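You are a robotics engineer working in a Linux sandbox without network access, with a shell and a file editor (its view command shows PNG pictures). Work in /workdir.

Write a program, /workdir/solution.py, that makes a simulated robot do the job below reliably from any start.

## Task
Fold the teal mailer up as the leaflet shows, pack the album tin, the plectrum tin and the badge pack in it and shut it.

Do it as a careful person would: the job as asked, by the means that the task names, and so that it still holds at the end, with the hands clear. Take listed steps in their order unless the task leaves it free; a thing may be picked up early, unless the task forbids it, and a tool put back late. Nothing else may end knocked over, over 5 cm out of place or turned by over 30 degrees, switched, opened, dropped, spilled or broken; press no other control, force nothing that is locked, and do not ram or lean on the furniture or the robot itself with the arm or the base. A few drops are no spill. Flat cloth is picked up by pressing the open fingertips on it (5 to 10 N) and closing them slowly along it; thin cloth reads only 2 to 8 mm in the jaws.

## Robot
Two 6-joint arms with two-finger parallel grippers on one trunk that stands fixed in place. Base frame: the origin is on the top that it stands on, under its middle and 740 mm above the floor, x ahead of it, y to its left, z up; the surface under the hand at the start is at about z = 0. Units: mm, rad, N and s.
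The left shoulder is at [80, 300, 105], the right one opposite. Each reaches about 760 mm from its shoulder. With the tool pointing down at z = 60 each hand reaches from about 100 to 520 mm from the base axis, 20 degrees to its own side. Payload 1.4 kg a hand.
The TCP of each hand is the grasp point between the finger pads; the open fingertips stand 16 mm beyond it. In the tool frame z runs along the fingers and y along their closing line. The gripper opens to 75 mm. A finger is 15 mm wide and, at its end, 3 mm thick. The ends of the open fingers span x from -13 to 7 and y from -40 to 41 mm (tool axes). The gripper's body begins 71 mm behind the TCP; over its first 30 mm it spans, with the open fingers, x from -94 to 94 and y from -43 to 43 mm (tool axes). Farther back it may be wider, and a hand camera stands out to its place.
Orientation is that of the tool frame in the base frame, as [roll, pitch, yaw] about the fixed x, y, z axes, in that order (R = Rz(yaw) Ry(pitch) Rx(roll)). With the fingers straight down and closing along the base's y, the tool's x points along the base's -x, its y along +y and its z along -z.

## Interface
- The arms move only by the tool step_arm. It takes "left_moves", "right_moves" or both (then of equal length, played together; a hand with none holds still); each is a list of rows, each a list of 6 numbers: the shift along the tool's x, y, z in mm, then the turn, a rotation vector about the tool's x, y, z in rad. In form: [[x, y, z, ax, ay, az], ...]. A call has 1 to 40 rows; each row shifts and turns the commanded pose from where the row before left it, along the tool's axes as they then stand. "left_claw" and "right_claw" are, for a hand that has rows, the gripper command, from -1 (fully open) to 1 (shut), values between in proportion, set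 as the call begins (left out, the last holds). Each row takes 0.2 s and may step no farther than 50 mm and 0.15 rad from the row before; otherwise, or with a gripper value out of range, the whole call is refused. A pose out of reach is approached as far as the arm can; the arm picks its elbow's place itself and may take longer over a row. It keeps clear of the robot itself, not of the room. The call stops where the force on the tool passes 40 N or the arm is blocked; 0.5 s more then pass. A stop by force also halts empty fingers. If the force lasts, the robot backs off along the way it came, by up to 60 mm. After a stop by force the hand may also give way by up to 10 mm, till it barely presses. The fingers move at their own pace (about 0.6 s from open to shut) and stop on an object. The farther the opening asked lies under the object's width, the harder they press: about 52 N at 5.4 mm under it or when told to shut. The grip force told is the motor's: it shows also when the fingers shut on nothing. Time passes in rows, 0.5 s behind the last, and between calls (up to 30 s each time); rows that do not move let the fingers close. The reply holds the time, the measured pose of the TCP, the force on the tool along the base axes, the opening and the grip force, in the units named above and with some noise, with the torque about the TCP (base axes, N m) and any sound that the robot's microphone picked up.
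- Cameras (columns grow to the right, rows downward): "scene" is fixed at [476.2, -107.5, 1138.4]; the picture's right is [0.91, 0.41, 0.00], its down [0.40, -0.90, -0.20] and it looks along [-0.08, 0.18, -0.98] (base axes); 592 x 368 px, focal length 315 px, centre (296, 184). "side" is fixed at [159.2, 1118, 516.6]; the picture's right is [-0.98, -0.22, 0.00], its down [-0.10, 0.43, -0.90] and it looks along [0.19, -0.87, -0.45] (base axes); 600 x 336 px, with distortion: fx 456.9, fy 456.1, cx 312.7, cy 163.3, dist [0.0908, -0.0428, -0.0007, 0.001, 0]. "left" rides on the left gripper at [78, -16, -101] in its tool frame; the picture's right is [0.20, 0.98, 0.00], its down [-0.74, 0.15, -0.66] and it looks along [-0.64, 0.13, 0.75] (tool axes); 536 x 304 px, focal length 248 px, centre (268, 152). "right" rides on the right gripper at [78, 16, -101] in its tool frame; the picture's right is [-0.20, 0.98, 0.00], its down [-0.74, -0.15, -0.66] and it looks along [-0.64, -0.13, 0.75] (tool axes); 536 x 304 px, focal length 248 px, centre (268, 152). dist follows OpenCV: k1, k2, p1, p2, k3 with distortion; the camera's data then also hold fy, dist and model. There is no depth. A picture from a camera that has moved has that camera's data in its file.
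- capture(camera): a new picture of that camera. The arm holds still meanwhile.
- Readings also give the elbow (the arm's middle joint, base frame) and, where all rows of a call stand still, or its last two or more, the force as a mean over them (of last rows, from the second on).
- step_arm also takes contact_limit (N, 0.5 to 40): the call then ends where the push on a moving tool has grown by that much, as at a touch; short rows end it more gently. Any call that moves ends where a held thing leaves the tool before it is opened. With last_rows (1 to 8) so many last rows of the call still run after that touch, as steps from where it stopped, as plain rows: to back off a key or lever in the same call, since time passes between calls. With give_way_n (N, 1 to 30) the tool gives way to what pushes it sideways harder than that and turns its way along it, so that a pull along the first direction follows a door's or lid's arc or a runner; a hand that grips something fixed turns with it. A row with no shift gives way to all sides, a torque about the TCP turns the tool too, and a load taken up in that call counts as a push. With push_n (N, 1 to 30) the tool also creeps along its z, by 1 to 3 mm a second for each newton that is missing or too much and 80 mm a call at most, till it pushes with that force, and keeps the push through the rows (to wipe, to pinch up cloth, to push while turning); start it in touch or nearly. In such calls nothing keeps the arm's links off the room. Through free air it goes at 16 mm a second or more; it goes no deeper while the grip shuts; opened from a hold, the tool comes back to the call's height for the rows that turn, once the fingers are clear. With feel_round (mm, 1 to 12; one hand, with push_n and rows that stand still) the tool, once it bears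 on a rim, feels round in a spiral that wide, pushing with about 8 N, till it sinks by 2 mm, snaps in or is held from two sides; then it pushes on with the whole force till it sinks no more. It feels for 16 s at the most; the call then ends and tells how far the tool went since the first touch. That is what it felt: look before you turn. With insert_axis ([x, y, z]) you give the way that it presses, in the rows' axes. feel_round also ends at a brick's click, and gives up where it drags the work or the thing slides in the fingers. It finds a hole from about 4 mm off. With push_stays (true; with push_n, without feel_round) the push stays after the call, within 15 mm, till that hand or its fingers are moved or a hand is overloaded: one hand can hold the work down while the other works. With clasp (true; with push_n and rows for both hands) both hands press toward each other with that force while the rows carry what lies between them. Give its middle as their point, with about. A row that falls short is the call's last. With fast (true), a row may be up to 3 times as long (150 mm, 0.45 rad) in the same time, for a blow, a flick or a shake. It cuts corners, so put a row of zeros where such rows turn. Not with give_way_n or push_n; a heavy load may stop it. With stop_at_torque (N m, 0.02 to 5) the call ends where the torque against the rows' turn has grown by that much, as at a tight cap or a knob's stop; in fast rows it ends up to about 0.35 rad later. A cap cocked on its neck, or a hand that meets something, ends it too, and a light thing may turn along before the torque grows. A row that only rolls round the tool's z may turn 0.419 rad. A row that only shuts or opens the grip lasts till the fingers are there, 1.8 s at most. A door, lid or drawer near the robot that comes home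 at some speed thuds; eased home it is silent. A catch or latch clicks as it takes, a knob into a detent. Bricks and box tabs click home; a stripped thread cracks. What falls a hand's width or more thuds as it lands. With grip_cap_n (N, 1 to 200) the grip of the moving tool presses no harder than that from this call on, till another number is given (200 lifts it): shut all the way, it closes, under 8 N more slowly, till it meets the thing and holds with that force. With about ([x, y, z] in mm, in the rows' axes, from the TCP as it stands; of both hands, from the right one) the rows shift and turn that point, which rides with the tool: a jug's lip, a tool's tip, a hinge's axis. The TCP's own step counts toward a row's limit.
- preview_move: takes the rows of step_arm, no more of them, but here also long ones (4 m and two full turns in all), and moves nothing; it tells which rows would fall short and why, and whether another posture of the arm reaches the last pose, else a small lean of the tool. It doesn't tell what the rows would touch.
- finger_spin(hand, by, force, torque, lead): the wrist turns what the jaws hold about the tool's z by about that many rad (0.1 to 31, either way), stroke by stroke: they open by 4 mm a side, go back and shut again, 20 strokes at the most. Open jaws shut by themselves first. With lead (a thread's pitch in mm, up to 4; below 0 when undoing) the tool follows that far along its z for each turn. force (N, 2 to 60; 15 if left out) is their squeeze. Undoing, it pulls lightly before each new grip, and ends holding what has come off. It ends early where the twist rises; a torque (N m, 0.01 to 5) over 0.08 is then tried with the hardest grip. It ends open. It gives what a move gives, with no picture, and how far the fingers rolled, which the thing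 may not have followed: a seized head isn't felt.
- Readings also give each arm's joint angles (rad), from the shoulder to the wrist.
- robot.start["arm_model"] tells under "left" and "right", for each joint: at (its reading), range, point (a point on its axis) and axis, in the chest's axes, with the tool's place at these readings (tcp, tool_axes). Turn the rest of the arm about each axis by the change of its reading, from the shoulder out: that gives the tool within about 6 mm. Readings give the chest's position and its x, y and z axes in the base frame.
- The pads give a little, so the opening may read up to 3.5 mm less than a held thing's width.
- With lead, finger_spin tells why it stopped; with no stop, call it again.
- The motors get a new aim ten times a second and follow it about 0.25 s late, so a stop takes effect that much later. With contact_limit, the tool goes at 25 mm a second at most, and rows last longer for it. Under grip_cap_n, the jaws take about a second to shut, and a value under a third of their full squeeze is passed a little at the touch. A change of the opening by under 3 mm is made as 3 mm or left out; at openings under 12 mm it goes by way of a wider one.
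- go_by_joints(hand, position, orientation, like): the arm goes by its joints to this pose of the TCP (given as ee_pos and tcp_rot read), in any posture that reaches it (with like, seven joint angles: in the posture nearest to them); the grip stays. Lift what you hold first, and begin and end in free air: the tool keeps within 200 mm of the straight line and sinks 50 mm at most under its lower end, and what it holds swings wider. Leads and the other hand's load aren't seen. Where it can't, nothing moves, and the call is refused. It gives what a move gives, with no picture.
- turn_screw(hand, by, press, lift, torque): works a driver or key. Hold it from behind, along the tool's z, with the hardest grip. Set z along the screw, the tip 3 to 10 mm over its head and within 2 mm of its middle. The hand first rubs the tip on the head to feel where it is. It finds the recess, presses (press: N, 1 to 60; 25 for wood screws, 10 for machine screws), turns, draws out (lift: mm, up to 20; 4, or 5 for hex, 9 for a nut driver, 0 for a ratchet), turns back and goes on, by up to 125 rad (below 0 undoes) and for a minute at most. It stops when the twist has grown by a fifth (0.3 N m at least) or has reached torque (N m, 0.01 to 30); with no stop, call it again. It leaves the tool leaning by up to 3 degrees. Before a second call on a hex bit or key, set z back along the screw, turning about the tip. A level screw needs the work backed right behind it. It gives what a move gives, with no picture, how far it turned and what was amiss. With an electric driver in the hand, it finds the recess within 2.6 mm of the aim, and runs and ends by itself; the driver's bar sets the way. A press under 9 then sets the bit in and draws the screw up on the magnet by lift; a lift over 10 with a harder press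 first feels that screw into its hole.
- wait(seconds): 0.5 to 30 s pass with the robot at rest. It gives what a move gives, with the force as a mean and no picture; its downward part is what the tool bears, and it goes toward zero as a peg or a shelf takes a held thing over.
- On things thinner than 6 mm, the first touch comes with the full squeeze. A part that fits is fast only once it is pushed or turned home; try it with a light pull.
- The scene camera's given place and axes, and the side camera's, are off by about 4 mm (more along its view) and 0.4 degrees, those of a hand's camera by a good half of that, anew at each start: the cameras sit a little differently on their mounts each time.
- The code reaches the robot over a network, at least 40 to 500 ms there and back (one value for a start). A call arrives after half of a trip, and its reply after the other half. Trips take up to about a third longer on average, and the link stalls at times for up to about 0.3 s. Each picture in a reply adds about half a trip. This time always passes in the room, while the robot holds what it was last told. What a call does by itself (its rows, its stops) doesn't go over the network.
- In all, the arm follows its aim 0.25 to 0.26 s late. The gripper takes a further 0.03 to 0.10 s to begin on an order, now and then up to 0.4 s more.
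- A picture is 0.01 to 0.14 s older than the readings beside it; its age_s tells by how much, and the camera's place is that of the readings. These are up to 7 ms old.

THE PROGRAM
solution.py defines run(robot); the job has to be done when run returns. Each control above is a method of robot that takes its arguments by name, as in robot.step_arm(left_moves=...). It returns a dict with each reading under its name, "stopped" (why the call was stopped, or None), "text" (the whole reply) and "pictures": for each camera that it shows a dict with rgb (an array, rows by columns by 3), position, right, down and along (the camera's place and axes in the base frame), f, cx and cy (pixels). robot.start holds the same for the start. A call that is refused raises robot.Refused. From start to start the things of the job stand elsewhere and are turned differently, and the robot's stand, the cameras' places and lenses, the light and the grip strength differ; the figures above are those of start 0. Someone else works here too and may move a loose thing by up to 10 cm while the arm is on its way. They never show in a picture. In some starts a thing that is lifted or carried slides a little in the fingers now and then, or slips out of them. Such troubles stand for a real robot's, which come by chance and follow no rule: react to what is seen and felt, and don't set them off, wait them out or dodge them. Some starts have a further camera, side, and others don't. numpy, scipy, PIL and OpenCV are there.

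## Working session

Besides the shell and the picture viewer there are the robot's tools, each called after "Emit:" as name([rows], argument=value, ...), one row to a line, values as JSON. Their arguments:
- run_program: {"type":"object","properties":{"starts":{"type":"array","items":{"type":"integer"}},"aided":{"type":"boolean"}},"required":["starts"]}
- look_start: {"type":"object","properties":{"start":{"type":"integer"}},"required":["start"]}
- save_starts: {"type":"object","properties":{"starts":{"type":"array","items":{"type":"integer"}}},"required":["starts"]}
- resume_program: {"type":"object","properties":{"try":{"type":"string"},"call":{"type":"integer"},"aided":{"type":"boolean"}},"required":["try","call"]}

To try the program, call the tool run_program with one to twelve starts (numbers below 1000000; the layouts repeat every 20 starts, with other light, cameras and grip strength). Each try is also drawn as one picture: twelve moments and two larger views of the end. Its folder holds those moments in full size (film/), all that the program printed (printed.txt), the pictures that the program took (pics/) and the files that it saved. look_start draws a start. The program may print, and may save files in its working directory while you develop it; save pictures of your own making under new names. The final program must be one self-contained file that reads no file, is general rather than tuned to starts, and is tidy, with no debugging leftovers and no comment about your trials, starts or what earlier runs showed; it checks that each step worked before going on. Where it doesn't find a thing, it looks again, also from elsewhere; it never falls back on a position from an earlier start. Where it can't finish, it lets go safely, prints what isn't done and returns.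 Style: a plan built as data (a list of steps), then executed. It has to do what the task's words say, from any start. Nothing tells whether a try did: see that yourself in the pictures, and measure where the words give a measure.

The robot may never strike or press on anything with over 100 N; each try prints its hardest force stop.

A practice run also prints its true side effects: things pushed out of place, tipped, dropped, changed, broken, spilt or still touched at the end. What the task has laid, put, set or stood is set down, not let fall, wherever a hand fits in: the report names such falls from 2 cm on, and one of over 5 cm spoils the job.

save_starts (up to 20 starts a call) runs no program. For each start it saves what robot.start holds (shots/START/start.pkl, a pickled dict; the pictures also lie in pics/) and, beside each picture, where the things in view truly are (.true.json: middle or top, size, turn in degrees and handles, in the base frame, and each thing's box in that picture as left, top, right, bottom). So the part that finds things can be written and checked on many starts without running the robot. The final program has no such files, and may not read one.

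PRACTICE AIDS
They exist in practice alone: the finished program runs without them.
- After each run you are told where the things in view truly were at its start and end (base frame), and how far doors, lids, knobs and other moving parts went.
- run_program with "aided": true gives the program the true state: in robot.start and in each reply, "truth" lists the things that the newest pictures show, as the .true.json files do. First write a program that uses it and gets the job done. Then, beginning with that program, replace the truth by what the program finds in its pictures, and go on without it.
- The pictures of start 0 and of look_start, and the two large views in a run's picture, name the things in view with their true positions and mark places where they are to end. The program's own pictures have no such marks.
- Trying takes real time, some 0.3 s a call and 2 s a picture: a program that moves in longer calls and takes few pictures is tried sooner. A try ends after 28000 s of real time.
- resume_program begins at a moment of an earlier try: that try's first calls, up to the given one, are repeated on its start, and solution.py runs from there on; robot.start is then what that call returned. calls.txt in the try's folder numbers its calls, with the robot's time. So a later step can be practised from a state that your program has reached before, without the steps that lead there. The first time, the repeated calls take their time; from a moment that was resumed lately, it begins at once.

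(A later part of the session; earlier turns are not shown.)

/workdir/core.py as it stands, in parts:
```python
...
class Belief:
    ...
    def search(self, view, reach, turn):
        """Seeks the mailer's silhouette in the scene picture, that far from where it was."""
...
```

```bash
cd /workdir; ls runs | grep 071; grep -n '##' runs/071_start241/log.txt | cut -c1-200; W=200 ./L 071_start241 330 620
```

```text
071_start240
071_start241
071_start242
071_start243
071_start244
071_start245
071_start246
071_start247
071_start248
071_start249
071_start253
071_start257
1:0 ## find the mailer t=0  @294,111,0,75 17:05
5:3 ## line the cameras up t=5  @294,111,0,75 17:05
20:17 ## find the far edge of the table t=46  @294,111,0,75 17:06
21:17 ## lay the things aside t=46  @294,111,0,75 far 736.0 17:06
57:63 ## slide the mailer into place t=113  @294,111,0,75 17:08
112:129 ## line the cameras up there t=202  @348,-106,0,7 17:10
131:147 ## lift the edge of the tuck flap t=251  @348,-106,0,7 17:11
150:168 ## fold up the front wall t=283 T=16 @347,-111,0,6 17:12
185:209 ## fold up the back wall t=354 F=81 T=16 lFE=-19 rFE=-19 @347,-104,0,7 17:14
215:246 ## turn the box t=454 F=74 B=97 T=22 lFE=-18 lBE=-35 rFE=-19 rBE=-35 @348,-113,0,5 17:19
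240:276 ## fold in the left back ear t=524 F=75 B=93 T=22 lFE=-18 lBE=-35 rFE=-18 rBE=-35 @322,-16,0,-89 17:22
266:304 ## fold in the left front ear t=594 F=75 B=96 T=25 lFE=-18 lBE=4 rFE=-15 rBE=-35 @320,-8,0,-87 17:25
284:328 ## fold in the right back ear t=644 F=75 B=92 T=25 lFE=86 lBE=4 rFE=-15 rBE=-34 @322,-9,0,-88 17:27
312:362 ## fold in the right front ear t=708 F=74 B=75 L=-2 T=24 lFE=86 lBE=4 rFE=-15 rBE=74 rWg=-9 @329,-6,1,-87 17:30
320:372 ## roll the right wall t=727 F=75 B=76 L=-2 T=24 lFE=86 lBE=4 rFE=85 rBE=74 rWg=-9 @329,-3,0,-87 17:31
529:611 ## END t=1167 cpu=123 F=85 B=85 T=23 lFE=85 lBE=3 rFE=85 rBE=74 rWg=-6 rO=22 rW=34 rI=72 @319,-11,0,-87
330 hold_front>let_go  r[47,-70,104] e[1,2,0] F[-1,0,-3] 
330    TIGHT left {'other': 7, 'front': 28} [230.  41. 116.]
332 approach>travel  l[-47,-83,106] e[0,0,3] F[2,4,3] w49.1/0 
334   LOOK left d[-4,-2,-0.2]
335 hold_front>pinch_front  l[-48,-70,45] e[-1,0,0] F[1,0,2] 
336 pinch_front>grip  l[-48,-69,45] e[-1,1,0] F[0,-1,3] w2.6/51 
337 approach>travel  r[183,115,65] e[-2,0,0] F[-1,-3,0] w0.0/39 
339   LOOK right d[-3,-3,-0.2]
340 sweep_finger  r[70,81,26] e[13,17,1] F[6,-2,1] rBE=53 rWg=-2 @328,5,0,-83
341 sweep_finger  r[150,1,109] e[0,1,-1] F[-3,-3,-2] B=89 lO=2 rBE=17 rWg=-9 @316,-25,6,-91
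343   MISFIT right d[3,12,2.8] B:92/89(12,78/119?) rBE:83/17(8,12/12?) rWg:0/-9 ~L ~rWg
343   MISFIT right d[4,-6,0.8] B:92/89(10,77/130?) rBE:83/17(8,11/17?) rWg:0/-9 ~F ~B ~L ~rFE ~rWg
346   LOOK right d[-2,-1,0.0] F:76/75(25,25/28) B:87/89(15,85/108) L:1/-2(15,75/92) rFE:-18/-15(19,19/22) rBE:90/17(0,0/4?) rWg:-18/-9(12,21/25)
349   LOOK right d[-2,-2,-0.1] rBE:18/17(13,20/20) rWg:-17/-9(18,27/31)
352   LOOK right d[-3,-4,-0.2] rBE:17/17(17,24/24)
353 approach>travel  r[185,116,66] e[0,1,1] F[-2,-3,0] w0.0/40 
355   LOOK right d[-3,-3,0.1]
356 sweep_finger  r[54,58,23] e[-2,-6,-2] F[2,-5,0] F=73 B=75 rBE=141 @332,-4,2,-87
357 sweep_finger  r[150,1,109] e[0,1,-1] F[-3,-4,-2] rBE=74 @330,-6,1,-87
359   LOOK right d[-5,-3,-0.7] B:74/75(46,151/160) rBE:74/74(13,20/23)
362   LOOK right d[-3,-3,-0.8] B:74/75(129,233/241) rBE:74/74(23,30/30)
362 ## fold in the right front ear t=708 F=74 B=75 L=-2 T=24 lFE=86 lBE=4 rFE=-15 rBE=74 rWg=-9 @329,-6,1,-87 17:30
363 approach>travel  r[159,-111,72] e[-1,1,2] F[1,4,0] w0.0/39 
365   LOOK right d[-5,-2,-1.1]
366 sweep_finger  r[54,-55,37] e[-2,5,1] F[0,3,-2] lO=0 rFE=164 @330,-3,0,-87
367 sweep_finger  r[149,2,111] e[-1,2,1] F[-2,-4,-2] rFE=85
369   LOOK right d[-5,-3,-0.3] B:75/76(74,153/158) rFE:82/85(11,11/12?)
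372   LOOK right d[-4,-2,-0.3] rFE:85/85(18,18/28)
372 ## roll the right wall t=727 F=75 B=76 L=-2 T=24 lFE=86 lBE=4 rFE=85 rBE=74 rWg=-9 @329,-3,0,-87 17:31
374   LOOK right d[-3,-2,-0.2] F:76/75(37,37/52) B:75/76(85,164/172)
375 square_up>swing  l[-45,-66,46] e[-3,3,-1] F[-2,-2,-1] F=85 @325,-6,0,-87
377   LOOK right d[-3,-1,-0.7] F:86/85(37,37/42) B:76/76(71,150/155)
378 approach>travel  r[190,127,133] e[0,-1,-1] F[-1,-2,0] w0.0/40 
380   LOOK right d[-3,-2,-0.7]
381 nudge_back>sweep_finger  r[127,85,140] e[-1,3,0] F[0,2,-1] B=89
382 nudge_back>sweep_finger  r[200,111,140] e[0,1,1] F[-3,-6,-2] 
384   LOOK right d[-3,-3,-0.8] F:85/85(0,0/0?) B:88/89(8,57/61)
387   LOOK right d[-3,-1,-0.9] F:85/85(62,62/66)
388 approach>travel  r[274,-10,47] e[-1,2,2] F[-2,-1,1] w0.0/40 
390   LOOK right d[-3,-2,-0.9]
391 roll_wall  r[271,-12,13] e[-1,0,1] F[2,1,2] 
392 roll_wall>swing  l[-53,-62,58] e[-2,3,5] F[3,1,3] lO=3 lW=4 @325,-6,18,-87
393 roll_wall  r[222,-11,24] e[-2,1,0] F[1,0,-3] 
394 roll_wall>swing  l[-45,-65,47] e[0,1,0] F[-3,-1,-1] lO=1 lW=1 rO=11 rW=6 rI=5 @323,-8,1,-87
395 roll_wall  r[206,-11,70] e[0,1,-2] F[4,2,-3] B=85 rO=26 rW=9 rI=8
396 roll_wall  r[228,-12,40] e[1,0,-1] F[-2,-1,0] w74.9/0 B=83 rO=30 rW=6 rI=6
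397 roll_wall  r[112,-11,101] e[1,1,-1] F[3,4,1] B=78 rFE=90 rBE=90 rO=90 rW=8
398 roll_wall  r[80,-12,74] e[0,0,0] F[2,-1,1] rBE=94 rW=64 rI=25 @322,-5,0,-87
399 roll_wall  r[97,-14,24] e[3,-2,-1] F[-2,-1,3] rBE=89 rI=86
400 latch  r[99,-14,25] e[4,-2,-7] F[0,-1,-2] w8.3/51 B=80 rI=116 @322,-11,2,-87
401 latch  r[99,-23,16] e[4,-11,-11] F[-1,0,15] w8.6/32 B=82 rW=61 rI=119 @320,-10,0,-88
402 latch  r[99,-23,16] e[4,-11,-11] F[-1,1,16] w8.6/21 
403 latch  r[99,-23,16] e[4,-11,-11] F[0,1,16] w8.8/16 
404 latch  r[99,-23,16] e[4,-11,-11] F[-1,0,15] w8.8/11 
405 latch  r[100,-17,20] e[1,6,1] F[0,-1,0] 
406 latch>grip  r[98,-16,23] e[-1,7,3] F[0,0,-2] w15.1/1 rW=57 rI=116
407 latch  r[98,-14,28] e[3,-2,-4] F[0,0,-5]  @321,-12,1,-88
408 latch  r[101,-13,29] e[6,-1,-3] F[0,0,-4] w8.3/36 rI=121
409 latch>grip  r[98,-12,29] e[3,0,-3] F[-2,1,-3] w15.6/0 rI=116
410 latch>grip  r[100,-12,29] e[5,0,-3] F[0,0,0] w8.8/6 rW=60 rI=120
411 latch  r[99,-18,23] e[3,-6,-4] F[-1,1,12] w9.1/7  @320,-10,0,-88
412 latch  r[100,-23,12] e[5,-11,-15] F[-2,2,13] w9.1/8 rW=62 rI=118
413 latch  r[99,-26,6] e[4,-14,-21] F[-2,3,14] w9.1/9 
414 latch  r[100,-20,9] e[1,6,0] F[2,-1,0] 
415 latch>grip  r[98,-19,11] e[-1,7,1] F[-1,-1,-3] w15.1/0 rW=58 rI=116
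416 latch  r[98,-14,26] e[3,-2,-6] F[0,0,-5] rW=55 rI=118 @322,-13,3,-88
417 latch  r[102,-14,27] e[7,-2,-5] F[0,1,-4] w8.3/37 F=87 rW=58 rI=121
418 latch  r[99,-25,18] e[4,-13,-9] F[-1,1,18] w8.3/36  @317,-10,0,-88
419 latch  r[99,-24,18] e[4,-12,-9] F[-2,1,18] w8.3/37 
420 latch  r[99,-24,18] e[4,-12,-9] F[0,2,18] w8.3/37 
421 latch  r[99,-24,18] e[4,-12,-9] F[-1,1,17] w8.3/36 
422 latch  r[99,-18,21] e[0,6,1] F[0,-1,-3] rW=60
423 latch>grip  r[99,-19,22] e[0,6,1] F[-2,1,-2] w15.6/1 rW=58 rI=117
424 latch  r[98,-14,29] e[3,-2,-3] F[0,0,-3] rW=56 @320,-12,1,-88
425 latch  r[101,-13,29] e[6,-1,-3] F[0,0,0] w8.3/37 rW=58 rI=121
426 latch>grip  r[99,-13,30] e[4,-1,-2] F[-1,0,-3] w15.3/1 F=85 rI=117
427 latch>grip  r[100,-12,31] e[5,0,-1] F[1,-1,0] w8.6/19 rI=121
428 latch  r[99,-18,25] e[4,-6,-2] F[2,-2,14] w8.6/19 rW=60 @320,-10,0,-88
429 latch  r[100,-21,21] e[5,-9,-6] F[1,-1,20] w8.6/19 rI=119
430 latch  r[101,-23,19] e[6,-11,-8] F[0,0,23] w8.6/20 
431 latch  r[99,-14,28] e[-1,9,6] F[0,-1,1] 
432 latch>grip  r[99,-14,28] e[-1,9,6] F[0,-1,-2] w14.8/0 rI=117
433 latch  r[98,-12,30] e[3,0,-2] F[-3,1,-2] rW=57
434 latch  r[99,-12,31] e[4,0,-1] F[0,1,0] w8.3/36 rW=59 rI=121
435 latch  r[100,-19,24] e[4,-7,-3] F[0,0,20] w8.3/36 
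436 latch  r[100,-19,24] e[4,-7,-3] F[0,-1,20] w8.3/36 
437 latch  r[100,-19,24] e[4,-7,-3] F[-1,0,21] w8.3/36 
438 latch  r[100,-19,24] e[4,-7,-3] F[-1,-1,21] w8.3/36 
439 latch  r[99,-13,29] e[0,6,2] F[0,0,1] 
440 latch>grip  r[99,-12,30] e[-1,7,3] F[1,0,-3] w15.6/1 rW=57 rI=117
441 latch  r[96,-11,32] e[1,1,0] F[-1,1,-2] 
442 latch  r[99,-11,32] e[4,1,0] F[1,-2,-1] w8.3/37 rI=121
443 latch>grip  r[97,-11,32] e[2,1,0] F[1,0,-2] w15.3/0 rI=116
444 latch>grip  r[98,-11,33] e[3,1,1] F[0,0,0] w8.6/17 rW=59 rI=120
445 latch  r[97,-15,29] e[2,-3,2] F[-1,1,18] w8.6/17 
446 latch  r[99,-19,23] e[4,-6,-4] F[0,0,22] w8.6/16 rW=61
447 latch  r[99,-20,22] e[4,-8,-5] F[1,0,24] w8.6/17 rI=118
448 latch  r[97,-11,32] e[-1,9,7] F[-2,2,0] 
449 latch>grip  r[97,-12,32] e[-2,9,7] F[-1,0,0] w14.8/0 rW=59 rI=116
450 latch  r[96,-11,33] e[1,1,1] F[1,0,-2] rW=57
451 latch>grip  r[96,-10,33] e[1,2,1] F[-1,0,-2] w38.0/0 rW=52 rI=107
452 latch  r[96,-10,106] e[1,2,1] F[0,0,-2] rFE=86 rBE=80 rO=51 rW=34 rI=73 @322,-10,0,-88
454   LOOK right d[0,-2,0.5] rBE:90/80 rO:21/51(28,30/43?) rW:80/34(28,28/41?) rI:99/73(13,13/23?) ~rBE
457   LOOK right d[-1,-2,0.2] rBE:88/80(0,0/0?) rO:51/51(61,61/62) rW:44/34(51,51/52?) rI:63/73(51,51/51?)
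460   LOOK right d[-1,-2,0.0] rBE:72/80(0,2/2?) rO:52/51(48,68/73) rW:41/34(37,57/60?) rI:69/73(16,36/39?)
463   LOOK right d[-1,-2,0.0] rBE:68/80(0,2/2?) rW:37/34(37,56/58?) rI:73/73(16,35/37?)
463 !! Trying to roll the right wall: the tabs of the right wall did not click.
464 let_go>grip  l[-47,-64,46] e[1,-1,-1] F[-1,-1,0] w49.4/0 F=82
465 let_go  l[-49,-64,106] e[-1,-1,-1] F[0,-1,-3] 
470 approach>travel  l[-47,-69,106] e[0,-1,1] F[2,2,2] w48.9/0 
472   LOOK left d[-2,-3,0.0] rBE:89/80 rW:65/34 rI:96/73
473 hold_front>pinch_front  l[-48,-62,45] e[-1,0,-1] F[-1,-3,1] 
474 pinch_front>grip  l[-48,-63,44] e[-1,0,-1] F[1,0,2] w2.6/51 F=85
476   LOOK right d[-2,-2,-0.0] F:85/85(0,0/0?) B:81/81(0,65/69) rBE:88/80 rW:63/34 rI:94/73
479   LOOK right d[-3,-2,-0.1] F:85/85(35,35/42) rBE:87/80 rW:55/34 rI:92/73
480 approach>travel  r[189,113,138] e[-1,-1,0] F[0,-1,-2] w0.0/38 
482   LOOK right d[-2,-2,-0.0] rBE:86/80 rW:54/34 rI:90/73
483 nudge_back>sweep_finger  r[127,83,141] e[-1,2,1] F[0,-2,-2] B=88 rBE=84 rWg=-6
484 nudge_back>sweep_finger  r[201,110,141] e[1,1,1] F[-4,-6,-1] 
486   LOOK right d[-2,-2,-0.1] F:85/85(0,0/0?) B:88/88(8,56/62) rW:52/34 rI:89/73
489   LOOK right d[-2,-2,-0.0] F:86/85(33,33/49) rW:51/34 rI:85/73
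490 approach>travel  r[275,-13,45] e[0,-1,0] F[-1,-1,1] w0.0/38 
492   LOOK right d[-2,-2,-0.1] rW:50/34 rI:83/73
493 roll_wall  r[272,-12,13] e[0,0,1] F[0,0,2] 
494 roll_wall>swing  l[-54,-62,55] e[-1,1,4] F[3,0,2] lO=3 lW=3 @322,-9,16,-87
495 roll_wall  r[223,-12,24] e[-1,0,0] F[-1,-2,-2] 
496 roll_wall>swing  l[-48,-64,45] e[-1,-1,-1] F[-4,-2,-2] lO=0 lW=1 @322,-10,0,-87
497 roll_wall  r[205,-12,72] e[0,0,0] F[0,0,-2] 
498 roll_wall  r[227,-12,41] e[0,0,0] F[-3,-1,1] w74.9/0 
499 roll_wall  r[110,-13,105] e[-1,-1,2] F[2,3,2] 
500 roll_wall  r[88,-16,72] e[8,-4,-2] F[4,-2,1] rFE=82 rW=38 rI=80
501 roll_wall  r[116,-17,20] e[22,-5,-5] F[1,0,4] rFE=80 rBE=75 rO=5 rW=48 rI=102
502 latch  r[100,-12,29] e[5,0,-3] F[1,0,0] w2.1/51 F=83 rFE=90 rO=12 rW=34 rI=72 @326,-17,3,-87
503 latch  r[97,-27,16] e[2,-15,-11] F[-1,1,16] w2.3/31 F=87 @316,-12,0,-88
504 latch  r[97,-27,16] e[2,-15,-11] F[-1,1,14] w2.6/21 
505 latch  r[97,-27,16] e[2,-15,-11] F[0,1,15] w2.6/16 
506 latch  r[97,-27,15] e[2,-15,-12] F[-1,2,15] w2.6/11 
507 latch  r[96,-22,19] e[-1,5,1] F[-1,2,1] 
508 latch>grip  r[96,-21,21] e[-1,6,2] F[0,1,-2] w14.8/0 rFE=85
509 latch  r[97,-11,34] e[1,1,2] F[-2,2,-1] 
510 latch  r[96,-10,35] e[1,2,3] F[1,-1,0] w2.1/32 rFE=90
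511 latch>grip  r[97,-10,35] e[2,2,3] F[0,-1,0] w15.1/0 rFE=85
512 latch>grip  r[97,-10,35] e[2,2,3] F[0,0,-1] w2.1/29 rFE=90
513 latch  r[94,-15,31] e[-1,-3,4] F[0,3,17] w2.1/30 
514 latch  r[97,-18,25] e[2,-6,-2] F[-1,3,22] w2.1/29 
515 latch  r[97,-19,23] e[2,-7,-4] F[2,1,24] w2.1/29 F=89 @314,-11,0,-86
516 latch  r[96,-10,32] e[-1,9,7] F[-1,-1,0] 
517 latch>grip  r[96,-10,32] e[-1,9,6] F[-1,0,-1] w15.1/0 F=87 rFE=85 @316,-11,0,-87
518 latch  r[95,-8,34] e[0,4,2] F[-1,2,-2] 
519 latch  r[95,-8,35] e[0,4,3] F[0,0,0] w2.1/31 rFE=90
520 latch  r[96,-15,27] e[1,-3,0] F[1,1,20] w2.1/31 
521 latch  r[96,-15,27] e[1,-3,0] F[0,1,20] w2.1/21 
522 latch  r[96,-15,27] e[1,-3,0] F[1,2,19] w2.3/16 
523 latch  r[95,-15,24] e[0,-3,-3] F[-1,2,16] w2.9/11 F=89 rFE=88 @314,-10,0,-86
524 latch  r[95,-8,29] e[0,7,2] F[1,0,1] F=87
525 latch>grip  r[96,-8,29] e[0,7,2] F[0,-1,-2] w14.6/0 rFE=85 @316,-11,0,-87
526 latch  r[96,-9,34] e[1,3,2] F[0,0,-3] 
527 latch  r[96,-9,34] e[1,3,2] F[-1,1,0] w2.1/31 rFE=88
528 latch>grip  r[96,-9,34] e[1,4,2] F[-1,1,-2] w15.1/0 rFE=85
529 latch>grip  r[96,-9,35] e[1,3,3] F[0,1,1] w2.1/30 rFE=89
530 latch  r[94,-13,31] e[-1,-1,4] F[1,2,17] w2.1/30 
531 latch  r[97,-16,24] e[2,-4,-3] F[0,0,21] w2.1/29 
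532 latch  r[97,-17,24] e[1,-5,-3] F[-1,3,25] w2.1/30 
533 latch  r[96,-8,33] e[0,9,6] F[1,-3,1] 
534 latch>grip  r[96,-8,33] e[-1,9,6] F[0,-1,-1] w15.1/0 rFE=85
535 latch  r[95,-8,36] e[0,5,4] F[-2,3,-1] 
536 latch  r[95,-8,36] e[0,4,4] F[0,0,1] w2.1/31 rFE=89
537 latch  r[96,-15,28] e[1,-3,1] F[1,1,21] w2.1/31 
538 latch  r[96,-15,28] e[1,-3,1] F[0,2,20] w2.1/21 
539 latch  r[96,-15,28] e[1,-3,1] F[0,2,20] w2.3/16 
540 latch  r[96,-15,24] e[1,-3,-3] F[-1,3,18] w2.9/10 rFE=87
541 latch  r[97,-8,28] e[1,6,1] F[0,0,-4] 
542 latch>grip  r[96,-9,30] e[0,6,3] F[1,0,-2] w14.6/0 rFE=85
543 latch  r[97,-10,34] e[2,2,2] F[-1,0,-2] 
544 latch  r[97,-10,34] e[2,2,2] F[-1,1,0] w2.1/32 rFE=88
545 latch>grip  r[97,-10,35] e[2,2,3] F[1,0,-2] w15.1/0 rFE=85
546 latch>grip  r[97,-11,35] e[2,2,3] F[-1,0,0] w2.6/12 rFE=88
547 latch  r[95,-15,30] e[0,-3,3] F[1,-1,15] w2.6/10 
548 latch  r[96,-19,21] e[1,-6,-6] F[-1,2,18] w2.9/11 
549 latch  r[98,-23,11] e[2,-11,-16] F[-2,3,14] w3.1/9 
550 latch  r[97,-15,17] e[-1,8,3] F[0,0,-3] 
551 latch>grip  r[96,-16,17] e[-1,7,3] F[0,1,-3] w14.8/0 rFE=85
552 latch  r[96,-13,34] e[1,0,2] F[3,-2,-2] 
553 latch>grip  r[96,-12,35] e[1,0,3] F[0,1,-1] w37.7/0 
554 latch  r[97,-12,106] e[2,0,1] F[1,0,-2] 
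556   LOOK right d[-3,-2,-0.6] rBE:90/74 rO:43/12(0,4/15?) rW:80/33(0,0/11?) rI:98/72(0,0/11?)
559   LOOK right d[-2,-2,-0.3] rBE:89/74 rO:9/12(70,75/79) rW:59/33(54,54/56?) rI:49/72(53,53/55?) ~rBE
562   LOOK right d[-2,-2,-0.4] rBE:76/74(8,12/13) rO:10/12(23,58/86) rW:92/33(6,28/54?) rI:103/72(5,26/48?)
565   LOOK right d[-2,-2,-0.3] rBE:75/74(13,17/21) rW:60/33(49,49/55?) rI:48/72(48,48/54?)
565 !! Trying to roll the right wall: the tabs of the right wall did not click.
566 let_go>grip  l[-47,-61,45] e[0,-3,-1] F[-1,0,0] w48.6/0 F=82
567 let_go  l[-49,-59,105] e[-1,-2,-1] F[0,-1,-2] T=23
572 approach>travel  l[-49,-66,104] e[-2,1,-1] F[-3,-5,-3] w48.6/0 
574   LOOK left d[-2,-2,-0.3] rW:83/33 rI:98/72
575 hold_front>pinch_front  l[-49,-62,46] e[-2,0,0] F[2,0,2] 
576 pinch_front>grip  l[-48,-61,46] e[-1,2,1] F[0,-1,3] w2.6/52 F=86 B=86 rBE=73 @318,-11,0,-87
578   LOOK right d[-2,-1,-0.1] F:85/86(0,0/0?) B:86/86(0,78/81) rO:6/12 rW:91/33 rI:100/72
581   LOOK right d[-2,-1,-0.2] F:87/86(39,39/44) rO:7/12 rW:91/33 rI:99/72
582 approach>travel  r[275,-14,46] e[0,-2,1] F[1,1,2] w0.0/39 
584   LOOK right d[-2,-1,-0.2] rW:100/33 rI:99/72 ~rBE
587   LOOK right d[-3,-1,-0.2] rBE:73/73(15,19/19) rW:100/33 rI:99/72 ~rW
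590   LOOK right d[-3,-1,-0.2] rW:108/33(6,30/38?) rI:95/72
593   LOOK right d[-3,-1,-0.2] rW:100/33(1,17/19?) rI:95/72
594 approach>travel  r[276,-13,47] e[1,-1,2] F[-4,-3,-1] w0.0/40 
596   LOOK right d[-2,-1,-0.1] rW:100/33 rI:96/72 ~rBE
599   LOOK right d[-2,-2,-0.1] rBE:74/73(19,23/31) rW:105/33 rI:97/72
600 approach>travel  r[275,-15,47] e[0,-3,2] F[-1,0,2] w0.0/39 
602   LOOK right d[-2,-2,-0.1] rW:110/33 rI:97/72 ~rBE
605   LOOK right d[-2,-2,-0.0] rBE:75/74(12,16/21) rO:10/25 rW:110/36 rI:96/77 ~rO
608   LOOK right d[-2,-2,-0.1] rO:19/22(41,55/108?) rW:108/34 rI:93/72 ~rBE
611   LOOK right d[-2,-2,-0.1] rBE:74/74(0,4/32?) rO:19/22(36,50/94?) rW:109/34 rI:93/72 ~rBE
611 !! Trying to roll the right wall: the mailer does not stay put.
611 ## END t=1167 cpu=123 F=85 B=85 T=23 lFE=85 lBE=3 rFE=85 rBE=74 rWg=-6 rO=22 rW=34 rI=72 @319,-11,0,-87
```

```bash
cd /workdir; W=220 ./L 071_start241 276 329; echo; grep -h -A3 'sweep_finger' runs/06[0-9]*/log.txt runs/071*/log.txt | grep 'sweep_finger' | grep -E 'BE=' | cut -c1-170 | head -0; python - <<'E'
import glob,re
# statistics of back ear sweeps: final ear angle, B before/after
rows=[]
for f in sorted(glob.glob('runs/06[3-9]*/log.txt')+glob.glob('runs/071*/log.txt')):
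    L=[l for l in open(f) if '##' in l]
    for a,b in zip(L,L[1:]):
        m=re.search(r'fold in the (left|right) back ear',a)
        if m:
            h=m[1][0]
            g=lambda l,k:(re.search(r' %s=(-?\d+)'%k,l) or [0,'0'])[1]
            rows.append((f[5:18],h,g(a,'B'),g(a,h+'BE'),'->',g(b,'B'),g(b,h+'BE'),int(b.split()[0])-int(a.split()[0])))
import collections
print(len(rows))
for r in rows:
    if int(r[6])<81 or r[7]>21 or int(r[5])<84: print(*r)
print(collections.Counter(r[6] for r in rows))
print(collections.Counter((r[1],r[5]) for r in rows))
E
```

```text
276   LOOK left d[-3,-2,-0.7] F:74/75(58,58/63) B:93/93(81,96/122)
276 ## fold in the left back ear t=524 F=75 B=93 T=22 lFE=-18 lBE=-35 rFE=-18 rBE=-35 @322,-16,0,-89 17:22
277 approach>travel  l[-184,113,65] e[1,-2,0] F[-1,-1,1] w0.0/40 
279   LOOK left d[-3,-2,-0.7]
280 sweep_finger  l[-63,80,39] e[-7,17,14] F[-7,-1,3] NEAR:lpalm-leaf5 B=120 L=-4 lBE=2 lWg=-6 @329,-32,0,-94
281 sweep_finger  l[-150,-2,109] e[0,-2,-1] F[2,-3,-2] B=100 L=-1 lBE=4 lWg=2 lO=-2 rFE=-14 rO=3 @315,-4,8,-86 the right forearm leant on something, up to 6 N
283   MISFIT left d[4,-14,-3.7] B:92/97(7,10/43?) lBE:83/4(6,6/6?) ~F ~B ~L ~lFE ~lWg ~lO
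283   MISFIT left d[-4,1,-1.7] B:92/97(2,6/36?) lBE:83/4(0,0/0?) ~F ~B ~L ~lFE ~lWg
286   LOOK left d[-1,-6,-0.9] F:79/75(9,9/38?) B:98/97(26,29/39) L:-2/-1(0,3/3?) lFE:-51/-18(9,9/28?) lBE:74/4(6,6/16?) lWg:2/2(0,0/0?) ~lO
289   LOOK left d[-1,-4,-0.6] F:81/75(55,55/67) L:2/-1(30,30/56?) lFE:-20/-18(9,9/11) lBE:1/4(7,10/21?) lWg:16/1(3,3/26?) lO:4/-2(7,55/59) rFE:-20/-15 ~lWg
292   MISFIT left d[-2,-3,-0.6] F:81/75 L:-0/-1(30,32/75?) lBE:83/4(2,2/15?) lWg:-0/1(9,9/32?) lO:4/-2 rFE:-20/-15
292   MISFIT left d[0,-4,-0.6] F:81/75 L:-0/-1(31,33/77?) lBE:83/4(0,0/16?) lWg:-0/1(9,9/32?) lO:4/-2 rFE:-20/-15 ~lBE
295   MISFIT left d[-2,-3,-0.6] F:81/75 L:-0/-1(23,24/56?) lBE:83/4(0,0/18?) lWg:-0/1(9,9/29?) lO:4/-2 rFE:-20/-15 ~lBE
295   LOOK left d[-5,-4,0.0] L:-7/-1(19,20/60?) lBE:82/4(0,0/17?) lWg:2/1(7,7/28?) ~B ~lBE
298   LOOK left d[-5,-4,0.1] L:-1/-1(36,36/70?) lBE:82/4(0,0/15?) lWg:0/1(3,3/25?) ~lBE ~lWg
298 !! Trying to fold in the left back ear: the cameras do not make out the left back ear.
300 let_go>grip  r[53,-67,43] e[-1,-1,-1] F[0,0,1] w48.9/0 rO=0 @320,-8,0,-87
301 let_go  r[53,-66,104] e[-1,0,0] F[-1,-1,-3] 
304 ## fold in the left front ear t=594 F=75 B=96 T=25 lFE=-18 lBE=4 rFE=-15 rBE=-35 @320,-8,0,-87 17:25
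305 approach>travel  r[46,-81,103] e[-1,0,-1] F[0,0,1] w48.9/0 
307   LOOK right d[-4,-2,-0.9] lBE:82/4
308 hold_front>pinch_front  r[48,-70,44] e[1,0,0] F[0,-1,2] 
309 pinch_front>grip  r[47,-69,43] e[0,1,-1] F[0,0,2] w2.3/51 
310 approach>travel  l[-160,-113,72] e[0,-1,2] F[0,0,0] w0.0/39 
312   LOOK left d[-4,-2,-0.6] lBE:82/4 ~lBE
315   LOOK left d[-4,-2,-0.7] lBE:2/4(17,17/17)
318   LOOK left d[-5,-2,-0.8] lBE:4/4(15,21/22)
319 approach>travel  l[-159,-111,70] e[1,1,0] F[0,0,2] w0.0/39 
321   LOOK left d[-5,-2,-0.7]
322 sweep_finger  l[-57,-55,35] e[-1,5,-1] F[1,6,1] B=95 lFE=167 @322,-9,0,-88
323 sweep_finger  l[-150,-1,110] e[0,-1,0] F[0,-3,-3] B=92 lFE=86
325   LOOK left d[-5,-2,-0.3] B:91/92(32,51/56) lFE:87/86(8,13/19?)
328   LOOK left d[-4,-3,-0.2] lFE:86/86(16,16/24)
328 ## fold in the right back ear t=644 F=75 B=92 T=25 lFE=86 lBE=4 rFE=-15 rBE=-34 @322,-9,0,-88 17:27
329 let_go>grip  r[46,-71,43] e[0,1,-1] F[1,-2,1] w49.1/0 

132
063_start38/l l 92 -34 -> 77 88 10
063_start38/l r 77 -32 -> 72 89 15
063_start39/l l 85 -15 -> 68 89 10
063_start39/l r 69 -14 -> 60 90 15
063_start40/l l 86 -16 -> 68 80 20
063_start40/l r 69 -15 -> 64 90 15
063_start41/l l 87 -19 -> 71 86 20
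063_start41/l r 72 -19 -> 66 91 18
063_start42/l l 77 -11 -> 63 90 10
063_start42/l r 63 -10 -> 60 90 15
063_start43/l l 87 -19 -> 67 90 10
063_start43/l r 68 -16 -> 65 90 14
063_start46/l l 87 -21 -> 69 90 10
063_start46/l r 69 -20 -> 68 90 15
063_start48/l l 92 -33 -> 79 85 20
063_start48/l r 79 -31 -> 72 89 15
063_start49/l l 84 -14 -> 63 88 10
063_start49/l r 64 -13 -> 65 89 15
063_start51/l l 88 -24 -> 71 90 10
063_start51/l r 71 -22 -> 69 90 14
063_start53/l l 87 -21 -> 72 86 21
063_start53/l r 73 -20 -> 70 89 16
064_start44/l l 91 -30 -> 74 90 10
064_start44/l r 75 -28 -> 71 90 15
064_start47/l l 88 -24 -> 74 90 10
064_start47/l r 74 -21 -> 68 90 15
064_start50/l l 88 -24 -> 74 89 10
064_start50/l r 75 -21 -> 68 89 15
064_start52/l l 91 -30 -> 76 84 20
064_start52/l r 76 -29 -> 67 89 18
064_start54/l l 84 -17 -> 70 89 10
064_start54/l r 70 -16 -> 62 90 15
064_start55/l l 88 -26 -> 71 90 10
064_start55/l r 72 -25 -> 72 89 15
064_start56/l l 90 -27 -> 76 88 10
064_start56/l r 76 -25 -> 69 90 15
064_start57/l l 84 -14 -> 70 89 10
064_start57/l r 70 -14 -> 63 90 14
064_start58/l l 91 -32 -> 75 88 10
064_start58/l r 75 -31 -> 71 89 15
064_start59/l l 86 -20 -> 73 90 10
064_start59/l r 73 -17 -> 65 90 15
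066_start61/l l 87 -23 -> 73 87 17
066_start61/l r 74 -20 -> 68 90 15
066_start68/l l 85 -18 -> 71 84 20
066_start68/l r 72 -18 -> 68 89 15
066_start69/l l 86 -20 -> 69 91 10
066_start69/l r 69 -18 -> 71 90 14
066_start70/l l 86 -17 -> 70 89 10
066_start70/l r 70 -16 -> 64 90 15
066_start72/l l 92 -35 -> 79 82 23
066_start72/l r 80 -33 -> 69 90 18
066_start73/l l 87 -21 -> 72 88 10
066_start73/l r 72 -20 -> 69 90 15
066_start75/l l 86 -17 -> 65 89 10
066_start75/l r 65 -15 -> 65 90 15
066_start76/l l 85 -27 -> 76 90 10
066_start76/l r 76 -23 -> 70 91 15
066_start77/l l 86 -21 -> 73 89 10
066_start77/l r 73 -20 -> 66 90 14
066_start78/l l 86 -17 -> 72 79 20
066_start78/l r 73 -16 -> 66 89 15
066_start79/l l 86 -21 -> 74 89 10
066_start79/l r 74 -19 -> 65 90 18
068_start202/ l 84 -18 -> 72 85 10
068_start202/ r 72 -17 -> 66 90 15
068_start203/ l 86 -17 -> 77 78 26
068_start203/ r 77 -14 -> 65 90 18
068_start206/ l 93 -36 -> 79 86 20
068_start206/ r 80 -33 -> 70 90 18
068_start207/ l 83 -14 -> 64 90 10
068_start207/ r 65 -14 -> 69 88 15
068_start208/ l 83 -16 -> 73 84 17
068_start208/ r 74 -16 -> 68 91 15
068_start211/ l 87 -23 -> 73 89 10
068_start211/ r 73 -22 -> 69 89 15
068_start213/ l 84 -14 -> 71 83 23
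068_start213/ r 72 -14 -> 67 89 15
068_start214/ l 85 -15 -> 69 82 17
068_start214/ r 71 -15 -> 64 90 15
068_start217/ l 87 -22 -> 72 89 10
068_start217/ r 72 -21 -> 72 88 14
068_start228/ l 85 -14 -> 70 82 20
068_start228/ r 71 -13 -> 65 90 15
069_start220/ l 85 -16 -> 68 90 10
069_start220/ r 69 -14 -> 65 91 15
069_start221/ l 86 -21 -> 73 89 10
069_start221/ r 73 -20 -> 63 90 18
069_start224/ l 86 -17 -> 67 90 10
069_start224/ r 67 -16 -> 65 90 15
069_start225/ l 85 -17 -> 69 80 23
069_start225/ r 70 -16 -> 63 90 15
069_start227/ l 88 -24 -> 74 89 10
069_start227/ r 75 -22 -> 67 90 14
069_start229/ l 86 -17 -> 70 82 20
069_start229/ r 72 -14 -> 64 89 14
069_start230/ l 87 -18 -> 70 91 10
069_start230/ r 70 -15 -> 66 91 15
069_start232/ l 91 -33 -> 78 87 21
069_start232/ r 78 -32 -> 68 90 18
069_start235/ l 85 -14 -> 69 80 20
069_start235/ r 70 -13 -> 64 90 15
069_start236/ l 88 -25 -> 74 90 10
069_start236/ r 75 -24 -> 71 90 15
069_start238/ l 84 -13 -> 63 91 10
069_start238/ r 63 -12 -> 63 90 14
069_start239/ l 92 -35 -> 82 74 26
069_start239/ r 82 -34 -> 69 91 18
071_start240/ l 86 -16 -> 71 82 23
071_start240/ r 72 -16 -> 64 90 18
071_start241/ l 93 -35 -> 96 4 28
071_start241/ r 92 -34 -> 75 74 34
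071_start242/ l 86 -19 -> 70 89 10
071_start242/ r 71 -19 -> 71 89 15
071_start243/ l 86 -20 -> 75 80 20
071_start243/ r 76 -19 -> 70 90 15
071_start244/ l 84 -14 -> 69 80 20
071_start244/ r 70 -13 -> 67 89 15
071_start245/ l 86 -19 -> 72 88 10
071_start245/ r 73 -18 -> 68 89 14
071_start246/ l 88 -24 -> 74 90 10
071_start246/ r 75 -22 -> 69 91 15
071_start247/ l 88 -24 -> 72 90 10
071_start247/ r 72 -22 -> 69 90 14
071_start248/ l 86 -16 -> 70 80 17
071_start248/ r 71 -14 -> 60 91 15
071_start249/ l 78 -17 -> 72 79 20
071_start249/ r 73 -15 -> 66 90 14
071_start253/ l 85 -16 -> 69 83 23
071_start253/ r 70 -16 -> 64 91 15
071_start257/ l 87 -23 -> 74 89 10
071_start257/ r 74 -20 -> 69 89 14
Counter({'90': 52, '89': 31, '91': 12, '88': 8, '80': 6, '82': 5, '86': 3, '84': 3, '85': 2, '87': 2, '79': 2, '83': 2, '74': 2, '78': 1, '4': 1})
Counter({('r', '69'): 10, ('r', '65'): 9, ('r', '68'): 8, ('l', '72'): 8, ('l', '74'): 8, ('l', '70'): 8, ('r', '64'): 7, ('l', '69'): 7, ('l', '71'): 6, ('r', '66'): 6, ('l', '73'): 6, ('r', '71'): 5, ('r', '72'): 4, ('r', '70'): 4, ('r', '67'): 4, ('r', '63'): 4, ('l', '68'): 3, ('r', '60'): 3, ('l', '63'): 3, ('l', '79'): 3, ('l', '76'): 3, ('l', '77'): 2, ('l', '67'): 2, ('l', '75'): 2, ('r', '62'): 1, ('l', '65'): 1, ('l', '64'): 1, ('l', '78'): 1, ('l', '82'): 1, ('l', '96'): 1, ('r', '75'): 1})
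```

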